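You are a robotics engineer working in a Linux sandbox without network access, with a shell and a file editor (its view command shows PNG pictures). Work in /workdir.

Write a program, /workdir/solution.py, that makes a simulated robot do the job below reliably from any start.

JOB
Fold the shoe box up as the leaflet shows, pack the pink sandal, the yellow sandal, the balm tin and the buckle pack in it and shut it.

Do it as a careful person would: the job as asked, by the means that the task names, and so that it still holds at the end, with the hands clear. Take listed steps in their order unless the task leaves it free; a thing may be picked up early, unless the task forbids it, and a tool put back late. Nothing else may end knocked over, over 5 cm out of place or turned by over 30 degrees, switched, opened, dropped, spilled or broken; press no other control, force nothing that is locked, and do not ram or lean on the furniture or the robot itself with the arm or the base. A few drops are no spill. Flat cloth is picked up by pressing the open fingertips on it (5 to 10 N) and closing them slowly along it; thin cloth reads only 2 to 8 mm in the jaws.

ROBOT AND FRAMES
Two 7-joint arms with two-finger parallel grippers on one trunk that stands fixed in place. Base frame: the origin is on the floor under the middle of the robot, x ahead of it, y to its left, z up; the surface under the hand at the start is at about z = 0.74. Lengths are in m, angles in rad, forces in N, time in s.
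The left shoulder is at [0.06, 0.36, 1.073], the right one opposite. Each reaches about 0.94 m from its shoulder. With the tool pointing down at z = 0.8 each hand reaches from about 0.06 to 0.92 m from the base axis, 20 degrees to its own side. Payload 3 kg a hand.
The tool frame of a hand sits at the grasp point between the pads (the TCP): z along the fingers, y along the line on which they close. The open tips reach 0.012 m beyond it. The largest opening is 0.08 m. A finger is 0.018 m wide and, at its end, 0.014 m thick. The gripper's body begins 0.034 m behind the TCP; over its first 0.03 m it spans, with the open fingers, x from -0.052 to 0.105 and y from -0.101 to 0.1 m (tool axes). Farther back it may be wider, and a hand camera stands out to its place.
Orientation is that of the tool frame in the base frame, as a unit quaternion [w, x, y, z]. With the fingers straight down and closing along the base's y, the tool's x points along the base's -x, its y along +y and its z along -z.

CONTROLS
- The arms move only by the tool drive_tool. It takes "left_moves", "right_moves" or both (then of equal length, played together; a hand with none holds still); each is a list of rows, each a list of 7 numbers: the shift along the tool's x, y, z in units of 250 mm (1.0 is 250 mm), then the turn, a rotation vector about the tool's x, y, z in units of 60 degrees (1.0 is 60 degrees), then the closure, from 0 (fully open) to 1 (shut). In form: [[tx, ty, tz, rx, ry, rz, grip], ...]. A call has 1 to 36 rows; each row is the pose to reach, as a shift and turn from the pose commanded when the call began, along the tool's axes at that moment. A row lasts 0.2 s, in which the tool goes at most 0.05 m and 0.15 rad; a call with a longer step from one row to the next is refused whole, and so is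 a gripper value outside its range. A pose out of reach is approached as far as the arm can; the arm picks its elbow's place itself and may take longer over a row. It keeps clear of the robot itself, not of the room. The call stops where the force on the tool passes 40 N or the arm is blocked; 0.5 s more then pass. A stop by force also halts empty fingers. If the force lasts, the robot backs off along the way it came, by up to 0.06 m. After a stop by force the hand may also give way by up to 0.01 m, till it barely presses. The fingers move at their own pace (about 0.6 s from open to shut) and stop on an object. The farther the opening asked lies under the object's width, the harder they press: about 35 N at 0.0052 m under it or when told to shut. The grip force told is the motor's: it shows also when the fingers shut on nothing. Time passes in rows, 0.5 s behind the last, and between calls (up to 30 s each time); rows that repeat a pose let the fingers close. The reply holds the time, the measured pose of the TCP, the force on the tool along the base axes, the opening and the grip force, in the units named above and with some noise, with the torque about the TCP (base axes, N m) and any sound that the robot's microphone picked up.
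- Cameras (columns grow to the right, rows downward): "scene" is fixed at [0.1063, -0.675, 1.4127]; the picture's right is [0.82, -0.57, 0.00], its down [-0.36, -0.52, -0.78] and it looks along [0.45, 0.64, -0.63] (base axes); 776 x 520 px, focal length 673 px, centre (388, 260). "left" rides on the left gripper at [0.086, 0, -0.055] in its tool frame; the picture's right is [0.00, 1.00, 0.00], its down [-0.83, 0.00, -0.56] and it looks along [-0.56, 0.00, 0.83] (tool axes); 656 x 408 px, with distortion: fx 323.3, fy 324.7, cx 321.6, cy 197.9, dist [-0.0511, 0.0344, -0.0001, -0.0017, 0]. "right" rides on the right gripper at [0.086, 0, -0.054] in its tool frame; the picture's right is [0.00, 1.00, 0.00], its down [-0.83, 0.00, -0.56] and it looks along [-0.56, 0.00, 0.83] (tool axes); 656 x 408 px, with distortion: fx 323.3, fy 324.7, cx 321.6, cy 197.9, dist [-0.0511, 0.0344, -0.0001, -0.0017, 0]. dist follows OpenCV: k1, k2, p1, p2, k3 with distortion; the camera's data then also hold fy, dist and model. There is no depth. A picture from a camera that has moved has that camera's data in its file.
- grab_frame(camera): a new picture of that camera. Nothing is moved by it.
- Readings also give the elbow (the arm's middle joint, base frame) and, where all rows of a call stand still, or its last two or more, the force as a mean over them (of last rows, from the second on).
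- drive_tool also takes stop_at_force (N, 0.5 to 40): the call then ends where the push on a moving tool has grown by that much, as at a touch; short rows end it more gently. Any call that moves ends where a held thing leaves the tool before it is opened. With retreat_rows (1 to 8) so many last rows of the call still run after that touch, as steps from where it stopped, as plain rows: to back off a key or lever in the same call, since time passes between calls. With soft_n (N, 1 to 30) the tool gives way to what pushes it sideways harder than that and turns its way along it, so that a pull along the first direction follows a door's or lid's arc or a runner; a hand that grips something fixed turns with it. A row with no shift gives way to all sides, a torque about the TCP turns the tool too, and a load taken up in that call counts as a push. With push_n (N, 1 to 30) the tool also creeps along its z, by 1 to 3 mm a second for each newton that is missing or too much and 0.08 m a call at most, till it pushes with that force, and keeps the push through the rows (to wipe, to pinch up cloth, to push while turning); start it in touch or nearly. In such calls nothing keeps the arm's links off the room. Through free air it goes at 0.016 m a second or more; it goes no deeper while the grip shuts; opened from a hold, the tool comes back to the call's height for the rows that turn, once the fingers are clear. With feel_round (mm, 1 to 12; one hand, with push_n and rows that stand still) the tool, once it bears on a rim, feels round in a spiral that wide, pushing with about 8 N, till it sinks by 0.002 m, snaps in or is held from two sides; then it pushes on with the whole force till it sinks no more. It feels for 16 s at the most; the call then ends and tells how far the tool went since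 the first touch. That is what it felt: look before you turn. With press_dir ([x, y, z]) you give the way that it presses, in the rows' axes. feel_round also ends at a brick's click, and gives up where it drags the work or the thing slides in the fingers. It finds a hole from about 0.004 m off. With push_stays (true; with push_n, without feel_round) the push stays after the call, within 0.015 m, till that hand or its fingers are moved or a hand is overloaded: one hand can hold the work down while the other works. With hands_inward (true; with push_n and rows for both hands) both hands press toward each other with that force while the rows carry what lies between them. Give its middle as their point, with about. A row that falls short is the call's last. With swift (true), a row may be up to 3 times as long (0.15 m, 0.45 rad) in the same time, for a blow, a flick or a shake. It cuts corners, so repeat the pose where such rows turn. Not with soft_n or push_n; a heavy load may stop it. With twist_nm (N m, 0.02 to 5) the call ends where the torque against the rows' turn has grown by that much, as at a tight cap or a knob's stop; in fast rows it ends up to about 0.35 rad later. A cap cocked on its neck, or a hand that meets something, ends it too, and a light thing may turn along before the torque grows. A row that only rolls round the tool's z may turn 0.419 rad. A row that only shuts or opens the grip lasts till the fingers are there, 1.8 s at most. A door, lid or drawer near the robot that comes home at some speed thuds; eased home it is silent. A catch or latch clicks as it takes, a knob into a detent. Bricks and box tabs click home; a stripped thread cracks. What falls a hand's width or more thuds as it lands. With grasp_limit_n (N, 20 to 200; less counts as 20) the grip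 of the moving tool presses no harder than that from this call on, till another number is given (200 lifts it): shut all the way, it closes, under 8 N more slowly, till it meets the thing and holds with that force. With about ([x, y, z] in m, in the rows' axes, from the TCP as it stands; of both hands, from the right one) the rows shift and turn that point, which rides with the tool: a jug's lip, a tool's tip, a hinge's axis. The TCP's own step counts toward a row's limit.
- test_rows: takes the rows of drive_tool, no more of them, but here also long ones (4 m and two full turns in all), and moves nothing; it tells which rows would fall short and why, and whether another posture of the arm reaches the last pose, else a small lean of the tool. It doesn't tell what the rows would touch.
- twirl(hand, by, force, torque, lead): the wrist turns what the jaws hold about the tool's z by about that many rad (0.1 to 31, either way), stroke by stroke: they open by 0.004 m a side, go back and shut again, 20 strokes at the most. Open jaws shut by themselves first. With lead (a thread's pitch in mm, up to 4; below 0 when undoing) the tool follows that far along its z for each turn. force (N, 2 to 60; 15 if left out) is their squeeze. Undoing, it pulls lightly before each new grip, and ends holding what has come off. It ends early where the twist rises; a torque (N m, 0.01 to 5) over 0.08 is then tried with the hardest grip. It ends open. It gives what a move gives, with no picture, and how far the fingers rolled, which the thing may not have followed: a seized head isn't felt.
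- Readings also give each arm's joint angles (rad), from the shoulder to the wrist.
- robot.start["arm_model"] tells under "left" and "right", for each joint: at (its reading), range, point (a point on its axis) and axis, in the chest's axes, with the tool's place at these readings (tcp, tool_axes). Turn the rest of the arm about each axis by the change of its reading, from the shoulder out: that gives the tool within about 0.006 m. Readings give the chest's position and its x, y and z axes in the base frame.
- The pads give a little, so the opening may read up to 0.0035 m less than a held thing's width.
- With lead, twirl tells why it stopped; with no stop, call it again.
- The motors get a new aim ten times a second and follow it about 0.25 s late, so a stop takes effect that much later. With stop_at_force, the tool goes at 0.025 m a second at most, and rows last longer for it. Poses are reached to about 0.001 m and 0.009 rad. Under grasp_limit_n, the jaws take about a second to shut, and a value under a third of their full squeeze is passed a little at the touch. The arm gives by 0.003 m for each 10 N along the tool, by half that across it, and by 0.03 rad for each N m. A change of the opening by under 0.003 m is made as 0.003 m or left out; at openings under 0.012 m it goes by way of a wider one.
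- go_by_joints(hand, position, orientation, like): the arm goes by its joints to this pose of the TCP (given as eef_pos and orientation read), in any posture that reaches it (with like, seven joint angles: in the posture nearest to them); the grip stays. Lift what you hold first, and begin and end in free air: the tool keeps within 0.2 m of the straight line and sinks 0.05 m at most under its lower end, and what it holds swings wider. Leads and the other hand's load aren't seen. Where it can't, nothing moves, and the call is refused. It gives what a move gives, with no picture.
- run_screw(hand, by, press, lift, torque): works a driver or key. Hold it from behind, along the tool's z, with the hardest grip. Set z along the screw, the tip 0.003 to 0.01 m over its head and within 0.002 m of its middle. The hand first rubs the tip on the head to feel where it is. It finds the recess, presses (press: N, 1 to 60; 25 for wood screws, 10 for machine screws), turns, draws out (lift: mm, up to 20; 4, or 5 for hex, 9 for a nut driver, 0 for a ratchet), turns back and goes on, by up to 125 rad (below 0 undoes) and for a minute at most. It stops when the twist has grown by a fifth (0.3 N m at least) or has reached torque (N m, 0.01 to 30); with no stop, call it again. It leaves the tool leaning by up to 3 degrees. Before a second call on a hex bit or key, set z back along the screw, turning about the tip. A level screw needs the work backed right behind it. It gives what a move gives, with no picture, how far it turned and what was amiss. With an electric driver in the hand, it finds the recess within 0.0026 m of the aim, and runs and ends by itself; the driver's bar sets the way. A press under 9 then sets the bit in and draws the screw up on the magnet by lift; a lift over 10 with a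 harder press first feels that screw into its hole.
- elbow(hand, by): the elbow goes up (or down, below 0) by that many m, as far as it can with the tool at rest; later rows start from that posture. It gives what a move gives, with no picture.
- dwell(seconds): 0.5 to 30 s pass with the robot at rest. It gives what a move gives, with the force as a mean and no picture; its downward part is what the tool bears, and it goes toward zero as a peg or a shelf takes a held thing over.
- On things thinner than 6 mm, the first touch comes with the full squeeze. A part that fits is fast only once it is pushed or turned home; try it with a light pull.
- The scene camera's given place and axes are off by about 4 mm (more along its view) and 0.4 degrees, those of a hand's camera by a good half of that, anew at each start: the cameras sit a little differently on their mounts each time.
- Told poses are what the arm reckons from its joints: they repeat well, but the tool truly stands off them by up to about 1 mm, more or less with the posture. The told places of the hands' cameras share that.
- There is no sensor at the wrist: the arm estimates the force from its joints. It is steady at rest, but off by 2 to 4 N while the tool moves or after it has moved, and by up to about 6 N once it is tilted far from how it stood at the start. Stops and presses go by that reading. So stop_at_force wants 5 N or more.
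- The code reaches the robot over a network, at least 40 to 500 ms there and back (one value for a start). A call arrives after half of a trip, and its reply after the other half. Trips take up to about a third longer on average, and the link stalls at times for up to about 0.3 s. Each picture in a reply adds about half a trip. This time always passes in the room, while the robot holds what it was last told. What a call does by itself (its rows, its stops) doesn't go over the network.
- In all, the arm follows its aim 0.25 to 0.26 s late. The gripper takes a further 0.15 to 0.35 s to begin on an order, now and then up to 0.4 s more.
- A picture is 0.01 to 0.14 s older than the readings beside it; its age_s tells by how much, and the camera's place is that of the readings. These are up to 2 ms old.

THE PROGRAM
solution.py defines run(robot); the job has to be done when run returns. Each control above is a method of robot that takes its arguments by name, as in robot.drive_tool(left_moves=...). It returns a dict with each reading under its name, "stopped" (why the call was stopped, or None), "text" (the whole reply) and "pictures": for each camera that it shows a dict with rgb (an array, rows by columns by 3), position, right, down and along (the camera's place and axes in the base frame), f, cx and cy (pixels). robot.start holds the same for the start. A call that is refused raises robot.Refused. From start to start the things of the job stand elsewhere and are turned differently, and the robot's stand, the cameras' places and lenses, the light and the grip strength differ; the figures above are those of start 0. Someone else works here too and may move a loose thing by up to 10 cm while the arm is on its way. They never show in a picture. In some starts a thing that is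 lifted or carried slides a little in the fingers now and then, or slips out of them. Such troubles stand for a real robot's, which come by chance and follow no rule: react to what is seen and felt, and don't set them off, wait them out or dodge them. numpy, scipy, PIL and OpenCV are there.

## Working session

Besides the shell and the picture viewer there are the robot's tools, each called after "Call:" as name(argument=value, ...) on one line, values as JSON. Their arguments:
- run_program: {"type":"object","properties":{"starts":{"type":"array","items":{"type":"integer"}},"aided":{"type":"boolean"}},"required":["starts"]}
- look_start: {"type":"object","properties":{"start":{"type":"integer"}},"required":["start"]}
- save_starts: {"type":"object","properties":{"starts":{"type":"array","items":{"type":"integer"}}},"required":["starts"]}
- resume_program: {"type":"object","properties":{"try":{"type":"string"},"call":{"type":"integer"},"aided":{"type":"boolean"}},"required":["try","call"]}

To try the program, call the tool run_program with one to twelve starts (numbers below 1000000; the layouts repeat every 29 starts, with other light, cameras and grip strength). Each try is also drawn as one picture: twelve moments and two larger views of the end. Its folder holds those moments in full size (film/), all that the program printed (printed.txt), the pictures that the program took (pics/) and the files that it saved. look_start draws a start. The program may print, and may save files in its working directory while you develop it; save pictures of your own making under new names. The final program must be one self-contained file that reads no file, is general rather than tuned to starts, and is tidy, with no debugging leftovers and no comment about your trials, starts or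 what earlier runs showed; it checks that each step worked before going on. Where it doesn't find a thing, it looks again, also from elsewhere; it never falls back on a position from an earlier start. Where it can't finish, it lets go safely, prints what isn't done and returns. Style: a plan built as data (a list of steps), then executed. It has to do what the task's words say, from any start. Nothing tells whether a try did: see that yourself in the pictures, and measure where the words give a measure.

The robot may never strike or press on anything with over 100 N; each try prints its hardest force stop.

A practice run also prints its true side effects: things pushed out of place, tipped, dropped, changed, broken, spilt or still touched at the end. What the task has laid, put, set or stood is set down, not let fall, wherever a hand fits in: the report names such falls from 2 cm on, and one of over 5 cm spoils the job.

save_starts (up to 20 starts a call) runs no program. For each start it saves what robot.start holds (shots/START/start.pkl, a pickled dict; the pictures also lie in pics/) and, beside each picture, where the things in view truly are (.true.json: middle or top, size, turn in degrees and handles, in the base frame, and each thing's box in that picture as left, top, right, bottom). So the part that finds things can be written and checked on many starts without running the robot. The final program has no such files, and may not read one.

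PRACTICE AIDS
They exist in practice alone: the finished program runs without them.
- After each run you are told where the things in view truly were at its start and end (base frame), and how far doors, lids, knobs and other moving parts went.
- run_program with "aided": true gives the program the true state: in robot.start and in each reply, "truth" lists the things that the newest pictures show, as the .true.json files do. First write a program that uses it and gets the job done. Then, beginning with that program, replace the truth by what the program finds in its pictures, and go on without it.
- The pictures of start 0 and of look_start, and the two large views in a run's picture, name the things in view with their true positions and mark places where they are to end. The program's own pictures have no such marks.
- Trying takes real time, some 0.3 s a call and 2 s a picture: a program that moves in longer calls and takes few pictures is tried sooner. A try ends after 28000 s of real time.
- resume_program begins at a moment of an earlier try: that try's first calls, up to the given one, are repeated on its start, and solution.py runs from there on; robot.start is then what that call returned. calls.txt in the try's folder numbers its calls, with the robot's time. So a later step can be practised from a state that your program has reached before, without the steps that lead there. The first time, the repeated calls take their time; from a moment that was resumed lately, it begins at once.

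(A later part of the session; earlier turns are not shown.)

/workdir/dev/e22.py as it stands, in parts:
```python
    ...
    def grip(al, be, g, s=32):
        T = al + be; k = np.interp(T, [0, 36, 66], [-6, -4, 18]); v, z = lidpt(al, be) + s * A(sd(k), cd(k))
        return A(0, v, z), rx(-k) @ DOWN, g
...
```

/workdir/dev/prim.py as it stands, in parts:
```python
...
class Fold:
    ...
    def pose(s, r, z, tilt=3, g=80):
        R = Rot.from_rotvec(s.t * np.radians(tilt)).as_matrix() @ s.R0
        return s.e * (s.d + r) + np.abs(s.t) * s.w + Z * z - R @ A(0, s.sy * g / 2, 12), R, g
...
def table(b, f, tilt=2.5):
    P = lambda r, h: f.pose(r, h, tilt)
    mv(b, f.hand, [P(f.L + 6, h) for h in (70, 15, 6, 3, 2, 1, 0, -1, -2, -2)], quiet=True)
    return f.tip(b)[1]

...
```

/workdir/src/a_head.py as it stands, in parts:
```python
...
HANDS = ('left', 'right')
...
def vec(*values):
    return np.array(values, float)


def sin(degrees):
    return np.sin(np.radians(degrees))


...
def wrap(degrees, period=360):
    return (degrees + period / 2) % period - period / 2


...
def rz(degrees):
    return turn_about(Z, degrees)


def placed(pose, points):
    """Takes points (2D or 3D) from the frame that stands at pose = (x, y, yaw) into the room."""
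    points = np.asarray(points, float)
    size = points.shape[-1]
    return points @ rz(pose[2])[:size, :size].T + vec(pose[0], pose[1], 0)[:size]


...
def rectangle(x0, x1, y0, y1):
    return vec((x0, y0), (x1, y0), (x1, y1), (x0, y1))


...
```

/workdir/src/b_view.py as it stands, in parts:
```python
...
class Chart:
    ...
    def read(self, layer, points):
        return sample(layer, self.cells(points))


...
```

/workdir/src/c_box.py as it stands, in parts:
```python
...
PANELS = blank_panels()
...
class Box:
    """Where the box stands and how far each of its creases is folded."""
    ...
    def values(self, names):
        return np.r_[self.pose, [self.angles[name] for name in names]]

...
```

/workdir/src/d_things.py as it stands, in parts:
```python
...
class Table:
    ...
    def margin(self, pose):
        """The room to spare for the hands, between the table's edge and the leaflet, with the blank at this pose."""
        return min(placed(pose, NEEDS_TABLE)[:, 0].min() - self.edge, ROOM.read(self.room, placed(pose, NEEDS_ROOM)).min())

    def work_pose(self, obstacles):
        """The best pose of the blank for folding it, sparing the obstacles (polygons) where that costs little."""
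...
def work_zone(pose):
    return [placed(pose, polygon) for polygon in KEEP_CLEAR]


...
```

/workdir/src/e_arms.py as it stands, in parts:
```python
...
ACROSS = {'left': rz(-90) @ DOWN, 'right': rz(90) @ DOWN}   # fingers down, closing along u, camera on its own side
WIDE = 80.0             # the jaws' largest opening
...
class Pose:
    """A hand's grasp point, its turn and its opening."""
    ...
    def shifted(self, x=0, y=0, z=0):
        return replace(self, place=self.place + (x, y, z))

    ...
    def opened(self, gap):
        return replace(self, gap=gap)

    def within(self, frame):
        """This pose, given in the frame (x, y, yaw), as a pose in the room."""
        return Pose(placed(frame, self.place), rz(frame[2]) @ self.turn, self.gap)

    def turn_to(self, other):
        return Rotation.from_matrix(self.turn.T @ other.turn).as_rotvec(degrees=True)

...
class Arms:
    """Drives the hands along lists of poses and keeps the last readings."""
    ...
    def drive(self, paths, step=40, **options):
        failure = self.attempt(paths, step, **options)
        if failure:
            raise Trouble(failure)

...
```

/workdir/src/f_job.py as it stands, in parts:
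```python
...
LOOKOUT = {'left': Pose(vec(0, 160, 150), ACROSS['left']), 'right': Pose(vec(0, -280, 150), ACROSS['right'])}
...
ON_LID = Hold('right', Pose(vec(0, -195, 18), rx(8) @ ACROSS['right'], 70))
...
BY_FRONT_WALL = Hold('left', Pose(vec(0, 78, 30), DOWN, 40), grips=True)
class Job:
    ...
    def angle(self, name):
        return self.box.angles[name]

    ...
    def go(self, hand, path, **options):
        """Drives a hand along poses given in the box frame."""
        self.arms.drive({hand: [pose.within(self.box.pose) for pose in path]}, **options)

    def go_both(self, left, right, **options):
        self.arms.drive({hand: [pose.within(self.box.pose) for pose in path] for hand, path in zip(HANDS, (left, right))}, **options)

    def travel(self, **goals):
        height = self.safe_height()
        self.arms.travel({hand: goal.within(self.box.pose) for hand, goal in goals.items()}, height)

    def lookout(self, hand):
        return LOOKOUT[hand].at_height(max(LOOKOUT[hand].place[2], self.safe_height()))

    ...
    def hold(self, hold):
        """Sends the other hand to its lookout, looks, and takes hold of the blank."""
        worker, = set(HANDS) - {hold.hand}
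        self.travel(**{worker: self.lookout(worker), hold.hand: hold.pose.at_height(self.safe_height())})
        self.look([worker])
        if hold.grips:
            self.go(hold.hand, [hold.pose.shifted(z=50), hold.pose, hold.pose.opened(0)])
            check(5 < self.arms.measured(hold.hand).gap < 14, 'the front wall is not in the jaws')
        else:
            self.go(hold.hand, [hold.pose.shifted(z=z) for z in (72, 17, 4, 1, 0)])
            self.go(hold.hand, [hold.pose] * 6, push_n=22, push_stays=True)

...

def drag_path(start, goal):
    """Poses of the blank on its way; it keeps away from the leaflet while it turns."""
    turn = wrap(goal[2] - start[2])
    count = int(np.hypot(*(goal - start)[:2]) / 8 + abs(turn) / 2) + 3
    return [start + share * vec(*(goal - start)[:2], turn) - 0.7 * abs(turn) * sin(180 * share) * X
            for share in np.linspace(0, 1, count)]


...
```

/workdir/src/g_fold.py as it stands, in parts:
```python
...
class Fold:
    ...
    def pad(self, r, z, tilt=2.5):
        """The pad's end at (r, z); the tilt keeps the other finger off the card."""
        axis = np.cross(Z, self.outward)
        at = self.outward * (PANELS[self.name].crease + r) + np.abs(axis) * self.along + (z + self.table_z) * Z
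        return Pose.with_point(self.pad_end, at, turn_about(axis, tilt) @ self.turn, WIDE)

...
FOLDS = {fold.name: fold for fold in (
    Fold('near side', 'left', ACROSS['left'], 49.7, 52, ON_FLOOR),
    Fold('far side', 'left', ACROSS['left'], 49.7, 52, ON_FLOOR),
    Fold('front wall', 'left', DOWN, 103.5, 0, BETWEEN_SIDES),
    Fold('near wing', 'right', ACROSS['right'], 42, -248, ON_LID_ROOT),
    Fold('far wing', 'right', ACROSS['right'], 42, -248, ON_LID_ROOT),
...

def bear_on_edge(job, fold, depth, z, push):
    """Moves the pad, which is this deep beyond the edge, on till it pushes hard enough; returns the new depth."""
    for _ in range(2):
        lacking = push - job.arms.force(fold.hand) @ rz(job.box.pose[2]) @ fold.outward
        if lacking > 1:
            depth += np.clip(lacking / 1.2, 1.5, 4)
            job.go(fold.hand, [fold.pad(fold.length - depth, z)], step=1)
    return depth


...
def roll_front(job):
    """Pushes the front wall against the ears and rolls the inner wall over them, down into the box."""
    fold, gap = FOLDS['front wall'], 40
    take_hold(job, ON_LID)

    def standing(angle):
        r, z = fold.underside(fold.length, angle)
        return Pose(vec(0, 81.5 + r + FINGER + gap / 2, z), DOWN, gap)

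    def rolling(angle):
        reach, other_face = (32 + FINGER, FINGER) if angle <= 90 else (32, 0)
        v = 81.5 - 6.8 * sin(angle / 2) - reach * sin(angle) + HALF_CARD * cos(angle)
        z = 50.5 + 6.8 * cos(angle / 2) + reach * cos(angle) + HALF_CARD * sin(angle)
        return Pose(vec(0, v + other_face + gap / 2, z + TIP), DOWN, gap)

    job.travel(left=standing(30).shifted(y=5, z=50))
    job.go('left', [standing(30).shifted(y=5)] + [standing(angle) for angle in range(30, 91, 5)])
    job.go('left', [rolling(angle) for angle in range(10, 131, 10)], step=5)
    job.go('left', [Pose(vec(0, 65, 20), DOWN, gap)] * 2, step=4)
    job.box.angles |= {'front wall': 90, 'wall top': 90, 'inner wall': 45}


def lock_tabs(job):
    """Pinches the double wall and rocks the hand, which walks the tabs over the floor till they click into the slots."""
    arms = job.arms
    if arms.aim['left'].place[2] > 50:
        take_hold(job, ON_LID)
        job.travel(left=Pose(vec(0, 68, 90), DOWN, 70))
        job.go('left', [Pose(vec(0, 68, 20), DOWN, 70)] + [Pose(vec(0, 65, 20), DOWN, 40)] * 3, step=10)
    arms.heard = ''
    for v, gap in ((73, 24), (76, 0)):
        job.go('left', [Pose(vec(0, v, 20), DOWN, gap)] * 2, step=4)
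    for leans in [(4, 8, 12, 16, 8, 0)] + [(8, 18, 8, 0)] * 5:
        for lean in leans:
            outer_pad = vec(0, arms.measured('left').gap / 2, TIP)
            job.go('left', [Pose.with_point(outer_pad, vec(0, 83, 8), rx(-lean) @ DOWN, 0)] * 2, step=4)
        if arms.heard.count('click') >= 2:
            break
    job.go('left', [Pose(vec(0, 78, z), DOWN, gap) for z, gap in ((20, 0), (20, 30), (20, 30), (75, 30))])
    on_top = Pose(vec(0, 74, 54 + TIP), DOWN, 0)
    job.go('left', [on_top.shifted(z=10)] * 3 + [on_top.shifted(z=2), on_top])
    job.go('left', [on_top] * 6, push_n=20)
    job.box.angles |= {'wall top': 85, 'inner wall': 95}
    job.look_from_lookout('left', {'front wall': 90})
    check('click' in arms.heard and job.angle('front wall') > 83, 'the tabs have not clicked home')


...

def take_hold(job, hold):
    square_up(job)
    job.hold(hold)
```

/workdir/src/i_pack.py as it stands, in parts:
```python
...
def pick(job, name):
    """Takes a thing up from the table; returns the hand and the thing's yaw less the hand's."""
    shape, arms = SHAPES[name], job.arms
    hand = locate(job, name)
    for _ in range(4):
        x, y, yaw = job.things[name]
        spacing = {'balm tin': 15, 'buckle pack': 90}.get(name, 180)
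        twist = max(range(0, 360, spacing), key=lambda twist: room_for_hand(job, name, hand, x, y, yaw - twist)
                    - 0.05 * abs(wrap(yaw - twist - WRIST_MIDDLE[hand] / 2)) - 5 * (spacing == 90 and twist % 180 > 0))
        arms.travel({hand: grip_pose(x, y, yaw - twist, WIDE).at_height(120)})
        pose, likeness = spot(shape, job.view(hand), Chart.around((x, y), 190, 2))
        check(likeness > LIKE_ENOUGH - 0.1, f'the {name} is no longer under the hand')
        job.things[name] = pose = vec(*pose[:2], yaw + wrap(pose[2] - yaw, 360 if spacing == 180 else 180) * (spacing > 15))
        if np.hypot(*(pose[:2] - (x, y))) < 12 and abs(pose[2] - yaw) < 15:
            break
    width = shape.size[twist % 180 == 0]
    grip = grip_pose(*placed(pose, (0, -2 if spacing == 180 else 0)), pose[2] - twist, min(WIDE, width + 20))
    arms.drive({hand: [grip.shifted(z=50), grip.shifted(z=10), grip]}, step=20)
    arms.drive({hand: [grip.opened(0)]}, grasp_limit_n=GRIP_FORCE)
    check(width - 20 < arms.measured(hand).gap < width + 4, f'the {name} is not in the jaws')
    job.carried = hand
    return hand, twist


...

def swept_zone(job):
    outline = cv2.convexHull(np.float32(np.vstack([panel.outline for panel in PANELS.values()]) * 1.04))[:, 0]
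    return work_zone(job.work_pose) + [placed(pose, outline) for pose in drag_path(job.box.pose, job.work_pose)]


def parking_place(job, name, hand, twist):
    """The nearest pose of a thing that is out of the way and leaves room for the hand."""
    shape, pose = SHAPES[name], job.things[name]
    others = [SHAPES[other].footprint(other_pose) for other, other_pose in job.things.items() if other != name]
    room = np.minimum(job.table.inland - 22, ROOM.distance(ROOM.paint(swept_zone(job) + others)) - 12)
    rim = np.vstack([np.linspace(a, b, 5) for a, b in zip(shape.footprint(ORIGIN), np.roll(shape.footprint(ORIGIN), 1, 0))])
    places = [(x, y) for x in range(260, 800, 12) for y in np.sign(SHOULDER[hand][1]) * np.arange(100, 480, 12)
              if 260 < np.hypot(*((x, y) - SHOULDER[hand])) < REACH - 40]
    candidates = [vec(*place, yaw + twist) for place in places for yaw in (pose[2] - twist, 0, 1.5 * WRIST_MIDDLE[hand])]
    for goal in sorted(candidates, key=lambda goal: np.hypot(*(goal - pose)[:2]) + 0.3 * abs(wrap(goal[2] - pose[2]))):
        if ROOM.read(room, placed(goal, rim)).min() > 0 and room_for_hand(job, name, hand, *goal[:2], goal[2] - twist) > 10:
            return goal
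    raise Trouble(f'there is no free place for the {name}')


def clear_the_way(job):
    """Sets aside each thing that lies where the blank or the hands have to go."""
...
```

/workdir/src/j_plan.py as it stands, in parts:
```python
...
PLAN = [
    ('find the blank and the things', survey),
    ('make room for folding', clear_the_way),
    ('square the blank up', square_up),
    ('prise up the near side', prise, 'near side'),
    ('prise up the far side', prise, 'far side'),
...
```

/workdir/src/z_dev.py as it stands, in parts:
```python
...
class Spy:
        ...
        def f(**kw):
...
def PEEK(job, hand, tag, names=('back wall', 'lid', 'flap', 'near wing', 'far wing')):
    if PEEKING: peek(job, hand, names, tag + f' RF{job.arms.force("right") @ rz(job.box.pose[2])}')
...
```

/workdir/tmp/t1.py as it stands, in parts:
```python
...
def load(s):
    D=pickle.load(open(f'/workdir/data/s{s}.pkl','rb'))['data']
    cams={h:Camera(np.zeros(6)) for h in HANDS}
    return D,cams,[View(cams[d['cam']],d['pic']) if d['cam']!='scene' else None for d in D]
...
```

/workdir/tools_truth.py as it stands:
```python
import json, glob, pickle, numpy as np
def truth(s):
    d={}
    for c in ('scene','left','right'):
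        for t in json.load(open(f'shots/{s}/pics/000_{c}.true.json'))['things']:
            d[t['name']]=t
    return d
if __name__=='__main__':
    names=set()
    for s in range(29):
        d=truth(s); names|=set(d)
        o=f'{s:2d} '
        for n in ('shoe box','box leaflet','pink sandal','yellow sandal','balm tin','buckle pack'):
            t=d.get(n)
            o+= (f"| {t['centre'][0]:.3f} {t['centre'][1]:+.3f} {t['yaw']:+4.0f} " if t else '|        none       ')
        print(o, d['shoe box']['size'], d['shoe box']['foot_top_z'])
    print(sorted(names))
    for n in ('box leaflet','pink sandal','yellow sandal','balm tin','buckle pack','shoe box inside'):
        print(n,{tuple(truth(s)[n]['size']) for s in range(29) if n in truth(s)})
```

```bash
cd /workdir
python - <<'E'
p='src/f_job.py'; s=open(p).read()
a=s.index("def drag_path(")
s=s[:a].rstrip()+"\n"
s=s.replace("""[hold.pose.shifted(z=z) for z in (72, 17, 4, 1, 0)])
            self.go(hold.hand, [hold.pose] * 6, push_n=22, push_stays=True)""","""[hold.pose.shifted(z=z) for z in (72, 17, 4, 1, 0, -1, -2, -3, -4)])
            self.go(hold.hand, [hold.pose.shifted(z=-4)] * 6, push_n=22, push_stays=True)""")
open(p,'w').write(s)
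p='src/g_fold.py'; s=open(p).read()
a=s.index("def take_hold(")
s=s[:a].rstrip()+"\n"
s=s.replace('''def bear_on_edge(''','''def slide_path(start, goal):
    """Poses of the box on its way; it keeps away from the leaflet while it turns."""
    turn = wrap(goal[2] - start[2])
    count = int(np.hypot(*(goal - start)[:2]) / 8 + abs(turn) / 1.5) + 3
    return [start + share * vec(*(goal - start)[:2], turn) - 0.7 * abs(turn) * sin(180 * share) * X
            for share in np.linspace(0, 1, count)]


def is_square(job):
    error = job.box.pose - job.work_pose
    return (np.hypot(*error[:2]) < 25 and abs(wrap(error[2])) < 5
            and job.table.margin(job.box.pose) > min(2, job.table.margin(job.work_pose) - 4))


def take_by_ends(job):
    """Takes the blank lightly between the pads of both hands, at its two ends; returns the hands' poses."""
    def pads(*places):
        return [[fold.pad(fold.length + r, z, 3) for r, z in places] for fold in (FOLDS['front wall'], FOLDS['flap'])]

    job.travel(**LOOKOUT)
    job.look(HANDS)
    job.travel(**{hand: path[0] for hand, path in zip(HANDS, pads((8, 60)))})
    job.go_both(*pads((8, 15), (8, 5), (8, 2), (5, 1.2), (2, 1.2), (1, 1.2)))
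    for depth in (0.5, 1.3, 2.1, 2.9):
        job.go_both(*pads((-depth, 1.2)))
        if (job.arms.force('left') - job.arms.force('right')) @ rz(job.box.pose[2]) @ Y > 6:
            break
    return {hand: path[0] for hand, path in zip(HANDS, pads((-depth, 1.2)))}


def square_up(job):
    """Slides the box to where both hands can get at all its edges."""
    for _ in range(3):
        if is_square(job):
            return
        clear_the_way(job)
        if job.angle('front wall') > 80:
            job.hold(BY_FRONT_WALL)
            holding, loose = {'left': BY_FRONT_WALL.pose.opened(0)}, {'left': [BY_FRONT_WALL.pose.opened(30)] * 3}
        else:
            holding = take_by_ends(job)
            loose = {hand: [pose.shifted(y=8 * np.sign(pose.place[1]))] for hand, pose in holding.items()}
        way = slide_path(job.box.pose, job.work_pose)
        job.arms.drive({hand: [pose.within(frame) for frame in way] for hand, pose in holding.items()})
        job.box.pose = job.work_pose.copy()
        for hand, path in loose.items():
            job.go(hand, path)
        job.travel(**{hand: job.lookout(hand) for hand in HANDS})
        job.look(HANDS)
    check(is_square(job), 'the box does not slide into place')


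def take_hold(job, hold):
    square_up(job)
    job.hold(hold)


def bear_on_edge(''')
s=s.replace('''    fold, gap = FOLDS['front wall'], 40
    take_hold(job, ON_LID)''','''    fold, gap = FOLDS['front wall'], 40
    job.hold(ON_LID)''').replace('''    if arms.aim['left'].place[2] > 50:
        take_hold(job, ON_LID)''','''    if arms.aim['left'].place[2] > 50:
        job.hold(ON_LID)''')
open(p,'w').write(s)
p='src/i_pack.py'; s=open(p).read()
a=s.index("def swept_zone("); b=s.index("def parking_place(")
s=s[:a]+'''def swept_zone(job):
    """The parts of the table that the box and the hands pass over in sliding and folding."""
    outline = cv2.convexHull(np.float32(np.vstack([panel.outline for panel in PANELS.values()]) * 1.04))[:, 0]
    way = slide_path(job.box.pose, job.work_pose)
    return work_zone(job.work_pose) + [placed(pose, polygon) for pose in way for polygon in (outline, rectangle(-40, 40, -395, 255))]


'''+s[b:]
s=s.replace('''    arms.drive({hand: [grip.shifted(z=50), grip.shifted(z=10), grip]}, step=20)
''','''    arms.drive({hand: [grip.shifted(z=50), grip.shifted(z=shape.size[2] - 4)]}, step=20)
    arms.drive({hand: [grip]}, step=4, stop_at_force=8)
''')
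open(p,'w').write(s)
E
cat > tmp/dry.py <<'E'
# records the box-frame waypoints of each plan step with a mock robot -> tmp/dry.pkl
import glob, pickle, numpy as np
exec(''.join(l for p in sorted(glob.glob('/workdir/src/[a-y]_*.py')) for l in open(p) if not l.lstrip().startswith('PEEK(')))
check = lambda *a: None
REC = []
class A(Arms):
    def __init__(s): s.aim = dict(LOOKOUT); s.heard = ''; s.reply = {}
    def measured(s, h): return s.aim[h].opened(max(s.aim[h].gap, 9))
    def force(s, h): return vec(0, 0, 0)
    def wait(s, t): pass
    def attempt(s, paths, step=40, **o):
        for k in range(max(map(len, paths.values()))):
            for h, p in paths.items(): s.aim[h] = p[min(k, len(p) - 1)]
            REC.append(dict(s.aim))
class J(Job):
    def __init__(s):
        s.arms = A(); s.box = Box((0, 0, 0)); s.work_pose = vec(0, 0, 0); s.things = {}
    def look(s, hands, *outs):
        if outs: s.box.angles |= outs[0]
    def view(s, h): pass
is_square = lambda job: True
job = J(); out = {}
for n, (title, f, *a) in enumerate(PLAN):
    if n < 3 or f in (pack,): continue
    REC.clear(); REC.append(dict(job.arms.aim)); f(job, *a); keep = [REC[0]]
    for tol in (12, 18, 25, 35, 50, 70):
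        keep = [REC[0]]
        for i, r in enumerate(REC[1:], 1):
            d = lambda p, q: max(np.linalg.norm(p[h].place - q[h].place) + 2 * np.linalg.norm(p[h].turn_to(q[h])) for h in HANDS)
            if d(r, keep[-1]) > tol or (i + 1 < len(REC) and d(r, REC[i + 1]) > 2 * tol and d(r, keep[-1]) > 3): keep.append(r)
        if len(keep) <= 35: break
    out[f'{n} {title}'] = [{h: (p.place.round(1).tolist(), Rotation.from_matrix(p.turn).as_quat().round(4).tolist(), float(p.gap)) for h, p in r.items()} for r in keep]
    print(n, title, len(REC), len(keep), tol)
pickle.dump(out, open('/workdir/tmp/dry.pkl', 'wb'))
E
python tmp/dry.py | tr '\n' ';'; python tools_truth.py 2>/dev/null | cut -c1-150 | head -32
```

```text
3 prise up the near side 88 34 12;4 prise up the far side 88 32 12;5 stand the far side up 56 27 12;6 stand the near side up 57 26 12;7 fold the near front ear in 50 24 12;8 fold the far front ear in 50 24 12;9 fold the near back ear in 50 26 12;10 fold the far back ear in 50 24 12;11 set the sides upright 52 26 12;12 stand the front wall up 103 32 25;13 roll the inner wall in 52 26 12;14 press its tabs into the slots 76 29 12;15 prise up the near wing 89 35 12;16 fold the near wing 56 24 12;17 prise up the far wing 89 33 12;18 fold the far wing 56 24 12;19 prise up the flap 85 31 18;20 fold the flap 34 17 12;21 raise the back wall and the lid 75 35 35;24 make room between the sandals 26 7 12;27 shut the lid 59 34 25; 0 | 0.447 +0.064 +169 | 0.723 +0.062  -89 | 0.397 +0.386  -42 | 0.722 -0.261 -149 | 0.563 +0.371 +171 | 0.401 -0.319 -111  [0.213, 0.163, 0.003] [0.7
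 1 | 0.512 -0.037 -174 |        none       | 0.478 +0.281  -18 | 0.479 -0.457  +86 | 0.698 +0.233 +132 | 0.725 -0.339  +82  [0.213, 0.163, 0.003] [0.7
 2 | 0.572 -0.012 +173 |        none       | 0.549 +0.382 -152 | 0.466 -0.420  -12 | 0.464 +0.259 -119 | 0.705 -0.372 +122  [0.213, 0.163, 0.003] [0.7
 3 | 0.541 +0.088 -176 |        none       | 0.404 +0.426  -39 | 0.344 -0.231 -156 | 0.553 +0.425  -90 | 0.566 -0.348  +30  [0.213, 0.163, 0.003] [0.7
 4 | 0.663 -0.010 +171 |        none       | 0.614 +0.337  -68 | 0.514 -0.421  +68 | 0.699 +0.229  -95 | 0.694 -0.425  +81  [0.213, 0.163, 0.003] [0.7
 5 | 0.437 +0.092 +151 | 0.771 -0.071  -98 | 0.351 +0.378  +91 | 0.302 -0.383  +53 | 0.429 +0.372  +76 | 0.476 -0.248  -82  [0.213, 0.163, 0.003] [0.7
 6 | 0.520 +0.083 +179 |        none       | 0.551 +0.420 +135 | 0.431 -0.363 -143 | 0.694 +0.428   -2 | 0.591 -0.322  -34  [0.213, 0.163, 0.003] [0.7
 7 | 0.630 +0.145 -170 |        none       | 0.557 +0.462 -135 | 0.753 -0.349 -165 | 0.729 +0.418 -124 | 0.609 -0.254  +69  [0.213, 0.163, 0.003] [0.7
 8 | 0.530 +0.039 +179 |        none       | 0.647 +0.299  +64 |        none       | 0.419 +0.292  +74 | 0.535 -0.367 -133  [0.213, 0.163, 0.003] [0.7
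 9 | 0.530 +0.037 -172 |        none       | 0.432 +0.278  +83 | 0.364 -0.370 -143 | 0.409 +0.412  +54 | 0.462 -0.437  -94  [0.213, 0.163, 0.003] [0.7
10 | 0.586 +0.103 +156 |        none       | 0.843 +0.347 -110 | 0.531 -0.304  -78 | 0.609 +0.344 +147 | 0.729 -0.200  -45  [0.213, 0.163, 0.003] [0.7
11 | 0.462 +0.055 +178 |        none       | 0.517 +0.427 -114 | 0.423 -0.350  -34 | 0.572 +0.310  +46 | 0.677 -0.215 -113  [0.213, 0.163, 0.003] [0.7
12 | 0.494 +0.050 +174 |        none       | 0.487 +0.390  -45 | 0.350 -0.331   -2 | 0.364 +0.364  -43 | 0.523 -0.348  +74  [0.213, 0.163, 0.003] [0.7
13 | 0.667 +0.134 +167 |        none       | 0.505 +0.386 -158 | 0.644 -0.375  -31 | 0.670 +0.388  +43 | 0.773 -0.283 +179  [0.213, 0.163, 0.003] [0.7
14 | 0.501 +0.037 +156 | 0.860 -0.155  -90 | 0.548 +0.347  +67 | 0.532 -0.386 -162 | 0.840 +0.193  +14 | 0.602 -0.239  +97  [0.213, 0.163, 0.003] [0.7
15 | 0.431 +0.125 -149 | 0.790 +0.112  -84 | 0.334 +0.388  +12 | 0.358 -0.315 -106 | 0.576 +0.348  +38 | 0.565 -0.357  -54  [0.213, 0.163, 0.003] [0.7
16 | 0.522 +0.097 -175 |        none       | 0.419 +0.385 +167 | 0.414 -0.405 -136 | 0.750 +0.258 -134 | 0.554 -0.323 -135  [0.213, 0.163, 0.003] [0.7
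17 | 0.469 +0.123 -171 | 0.755 +0.003  -85 | 0.383 +0.381  -36 | 0.474 -0.382 +139 | 0.674 +0.360 +174 | 0.422 -0.237 -165  [0.213, 0.163, 0.003] [0.7
18 | 0.464 +0.090 +161 | 0.786 -0.050  -97 | 0.437 +0.388 +169 | 0.514 -0.377  -60 | 0.660 +0.350 -106 | 0.394 -0.322 -146  [0.213, 0.163, 0.003] [0.7
19 | 0.601 +0.018 -156 |        none       | 0.548 +0.383   -4 | 0.642 -0.408 +122 | 0.532 +0.250 -144 | 0.516 -0.287  -79  [0.213, 0.163, 0.003] [0.7
20 | 0.455 +0.005 +148 | 0.808 -0.042  -98 | 0.447 +0.324   -2 | 0.548 -0.317 +159 | 0.717 +0.249  +19 | 0.570 -0.413  +91  [0.213, 0.163, 0.003] [0.7
21 | 0.343 +0.026 -176 | 0.683 -0.011 -101 | 0.406 +0.333  +70 | 0.489 -0.400  +79 | 0.612 +0.285  -44 | 0.389 -0.369   +1  [0.213, 0.163, 0.003] [0.7
22 | 0.608 +0.069 -154 |        none       | 0.626 +0.397 -164 | 0.517 -0.359  -37 | 0.799 +0.295   -2 | 0.766 -0.342  -41  [0.213, 0.163, 0.003] [0.7
23 | 0.534 +0.152 +145 |        none       | 0.732 +0.387  +10 | 0.699 -0.351 -111 | 0.434 +0.438  -72 | 0.457 -0.274 -132  [0.213, 0.163, 0.003] [0.7
24 | 0.469 +0.176 +175 |        none       | 0.390 +0.435  +29 | 0.378 -0.353 -130 | 0.712 +0.419 +132 | 0.533 -0.259   -9  [0.213, 0.163, 0.003] [0.7
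25 | 0.461 +0.002 -165 |        none       | 0.465 +0.371 +157 | 0.465 -0.405  +47 | 0.572 +0.229 +165 | 0.607 -0.365 +103  [0.213, 0.163, 0.003] [0.7
26 | 0.516 -0.081 +153 |        none       | 0.754 +0.349 -157 | 0.561 -0.476 -147 | 0.721 +0.181  -39 | 0.648 -0.329 -112  [0.213, 0.163, 0.003] [0.7
27 | 0.646 +0.015 +143 |        none       | 0.520 +0.363 +106 | 0.549 -0.391 -172 | 0.659 +0.323 -150 | 0.847 -0.217  +47  [0.213, 0.163, 0.003] [0.7
28 | 0.478 +0.096 +154 |        none       | 0.556 +0.397  +15 | 0.399 -0.361  -99 | 0.416 +0.346  -73 | 0.704 -0.319 +120  [0.213, 0.163, 0.003] [0.7
['balm tin', 'box leaflet', 'buckle pack', 'guide pin', 'pink sandal', 'shoe box', 'shoe box back wall', 'shoe box front wall', 'shoe box inner wall',
box leaflet {(0.42, 0.193, 0.265)}
pink sandal {(0.122, 0.048, 0.039)}
```

```bash
cd /workdir; cat > tmp/mkreach.py <<'E'
import pickle, sys, glob
D = pickle.load(open('/workdir/tmp/dry.pkl', 'rb'))
steps = eval(sys.argv[2]) if len(sys.argv) > 2 else None
D = {k: v for k, v in D.items() if steps is None or int(k.split()[0]) in steps}
src = ''.join(open(p).read() for p in ('/workdir/src/a_head.py', '/workdir/src/e_arms.py'))
src += f'''
import re
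D = {D!r}
FRAMES = {sys.argv[1]}
def run(robot):
    arms = Arms(robot); out = open('reach.txt', 'w')
    for frame in FRAMES:
        try: arms.travel({{'left': Pose(vec(0, 160, 150), ACROSS['left']).within(frame), 'right': Pose(vec(0, -280, 150), ACROSS['right']).within(frame)}}, 150)
        except Trouble as t: out.write(f'{{frame}} travel {{t}}\\n')
        for title, rows in D.items():
            P = [{{h: Pose(np.array(p), Rotation.from_quat(q).as_matrix(), g).within(frame) for h, (p, q, g) in r.items()}} for r in rows]
            moves = {{f'{{h}}_moves': [[*map(float, arms.aim[h].turn.T @ (r[h].place - arms.aim[h].place) / 250), *map(float, arms.aim[h].turn_to(r[h]) / 60), float(np.clip(1 - r[h].gap / WIDE, 0, 1))] for r in P] for h in HANDS}}
            try: text = robot.test_rows(**moves)['text']
            except robot.Refused as e: text = 'REFUSED ' + str(e)
            out.write(f'{{frame}} | {{title}} | ' + ' // '.join(l for l in text.splitlines() if not l.startswith(('left_', 'right_', 'chest', 'clock'))) + '\\n')
'''
open('/workdir/solution.py', 'w').write(src)
E
python tmp/mkreach.py "[(x, y, 0) for x in (365, 400, 440, 650) for y in (20, 80, 140)]"
```

```text
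(no output)
```

Call:
run_program(starts=[13], aided=true)

```text
start 13: the program ran to its end; ended at 49 s after 264 calls; force stops 0; side effects: none; picture: runs/067_start13/film.png
truly, at the start (base frame, m): shoe box middle [0.667, 0.134, 0.741], turned 167.0 degrees; pink sandal middle [0.505, 0.386, 0.76], turned -158.0 degrees; shoe box inside top [0.666, 0.132, 0.743], turned 167.0 degrees; yellow sandal middle [0.644, -0.375, 0.76], turned -31.0 degrees; balm tin middle [0.67, 0.388, 0.75], turned 43.0 degrees; buckle pack middle [0.773, -0.283, 0.751], turned 179.0 degrees; shoe box right front ear middle [0.563, 0.267, 0.741], turned to -0.0 degrees (shut 90.0, open 0.0); shoe box right side middle [0.539, 0.163, 0.741], turned to 0.0 degrees (shut 90.0, open 0.0); shoe box lid flap middle [0.6, -0.163, 0.741], turned to 0.0 degrees (shut 90.0, open 0.0); shoe box right lid wing middle [0.502, -0.045, 0.741], turned to 0.0 degrees (shut 90.0, open 0.0); shoe box right back ear middle [0.516, 0.06, 0.741], turned to 0.0 degrees (shut 90.0, open 0.0); shoe box front wall middle [0.69, 0.237, 0.741], turned to -0.0 degrees (shut 90.0, open 0.0); shoe box wall top middle [0.696, 0.265, 0.741], turned to -0.0 degrees (shut 90.0, open 0.0); shoe box lid middle [0.621, -0.068, 0.741], turned to 0.0 degrees (shut 90.0, open 0.0); shoe box inner wall middle [0.702, 0.291, 0.741], turned to -0.0 degrees (shut 90.0, open 0.0); shoe box back wall middle [0.643, 0.03, 0.741], turned to -0.0 degrees (shut 90.0, open 0.0)
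truly, at the end (base frame, m): shoe box middle [0.667, 0.134, 0.741], turned 167.0 degrees; pink sandal middle [0.505, 0.386, 0.76], turned -158.0 degrees; shoe box inside top [0.666, 0.132, 0.743], turned 167.0 degrees; balm tin middle [0.67, 0.388, 0.75], turned 43.0 degrees; buckle pack middle [0.773, -0.283, 0.751], turned 179.0 degrees; shoe box inner wall middle [0.702, 0.291, 0.741], turned to -0.0 degrees (shut 90.0, open 0.0); shoe box lid flap middle [0.6, -0.163, 0.741], turned to 0.0 degrees (shut 90.0, open 0.0); shoe box wall top middle [0.696, 0.265, 0.741], turned to -0.0 degrees (shut 90.0, open 0.0); shoe box front wall middle [0.69, 0.237, 0.741], turned to -0.0 degrees (shut 90.0, open 0.0); shoe box lid middle [0.621, -0.068, 0.741], turned to 0.0 degrees (shut 90.0, open 0.0); shoe box right front ear middle [0.563, 0.267, 0.741], turned to -0.0 degrees (shut 90.0, open 0.0); shoe box left lid wing middle [0.738, -0.098, 0.741], turned to 0.0 degrees (shut 90.0, open 0.0); shoe box back wall middle [0.643, 0.03, 0.741], turned to -0.0 degrees (shut 90.0, open 0.0); shoe box right lid wing middle [0.502, -0.045, 0.741], turned to 0.0 degrees (shut 90.0, open 0.0); shoe box right side middle [0.539, 0.163, 0.741], turned to 0.0 degrees (shut 90.0, open 0.0); shoe box left back ear middle [0.771, 0.002, 0.741], turned to 0.0 degrees (shut 90.0, open 0.0)
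truly, parts that move: shoe box right front ear turns from 90 (shut) to 0 (open) degrees: -0 at the start, -0 to -0 on the way, -0 at the end; shoe box right side turns from 90 (shut) to 0 (open) degrees: 0 at the start, 0 to 0 on the way, 0 at the end; shoe box lid flap turns from 90 (shut) to 0 (open) degrees: 0 at the start, 0 to 0 on the way, 0 at the end; shoe box right lid wing turns from 90 (shut) to 0 (open) degrees: 0 at the start, 0 to 0 on the way, 0 at the end; shoe box right back ear turns from 90 (shut) to 0 (open) degrees: 0 at the start, 0 to 0 on the way, 0 at the end; shoe box front wall turns from 90 (shut) to 0 (open) degrees: -0 at the start, -0 to -0 on the way, -0 at the end; shoe box wall top turns from 90 (shut) to 0 (open) degrees: -0 at the start, -0 to -0 on the way, -0 at the end; shoe box lid turns from 90 (shut) to 0 (open) degrees: 0 at the start, 0 to 0 on the way, 0 at the end
```

```bash
cd /workdir; d=$(ls -d runs/*/ | tail -1); head -5 $d/reach.txt | cut -c1-700; wc -l $d/reach.txt
```

```text
(365, 20, 0) | 3 prise up the near side | left hand would fall short: row 9, 10, 11, 12, 13, 14, 15, 16, 17, 18, 19, 22, 23, 24, 25, 26, 27, 28, 29, 30, 31, 32 (row 9: the arm would meet the other arm; short by 0.068 m and 0.017 rad; another posture of the arm reaches the last pose)
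(365, 20, 0) | 4 prise up the far side | every row is in reach
(365, 20, 0) | 5 stand the far side up | every row is in reach
(365, 20, 0) | 6 stand the near side up | every row is in reach
(365, 20, 0) | 7 fold the near front ear in | every row is in reach
252 runs/067_start13//reach.txt
```

```bash
cd /workdir && ls && wc -l src/*.py
```

```text
build.py
data
dev
pics
runs
shots
solution.py
src
start0
tmp
tools_montage.py
tools_truth.py
   88 src/a_head.py
   98 src/b_view.py
  230 src/c_box.py
  148 src/d_things.py
  143 src/e_arms.py
  150 src/f_job.py
  302 src/g_fold.py
  124 src/h_lid.py
  145 src/i_pack.py
   59 src/j_plan.py
   75 src/z_dev.py
 1562 total
```

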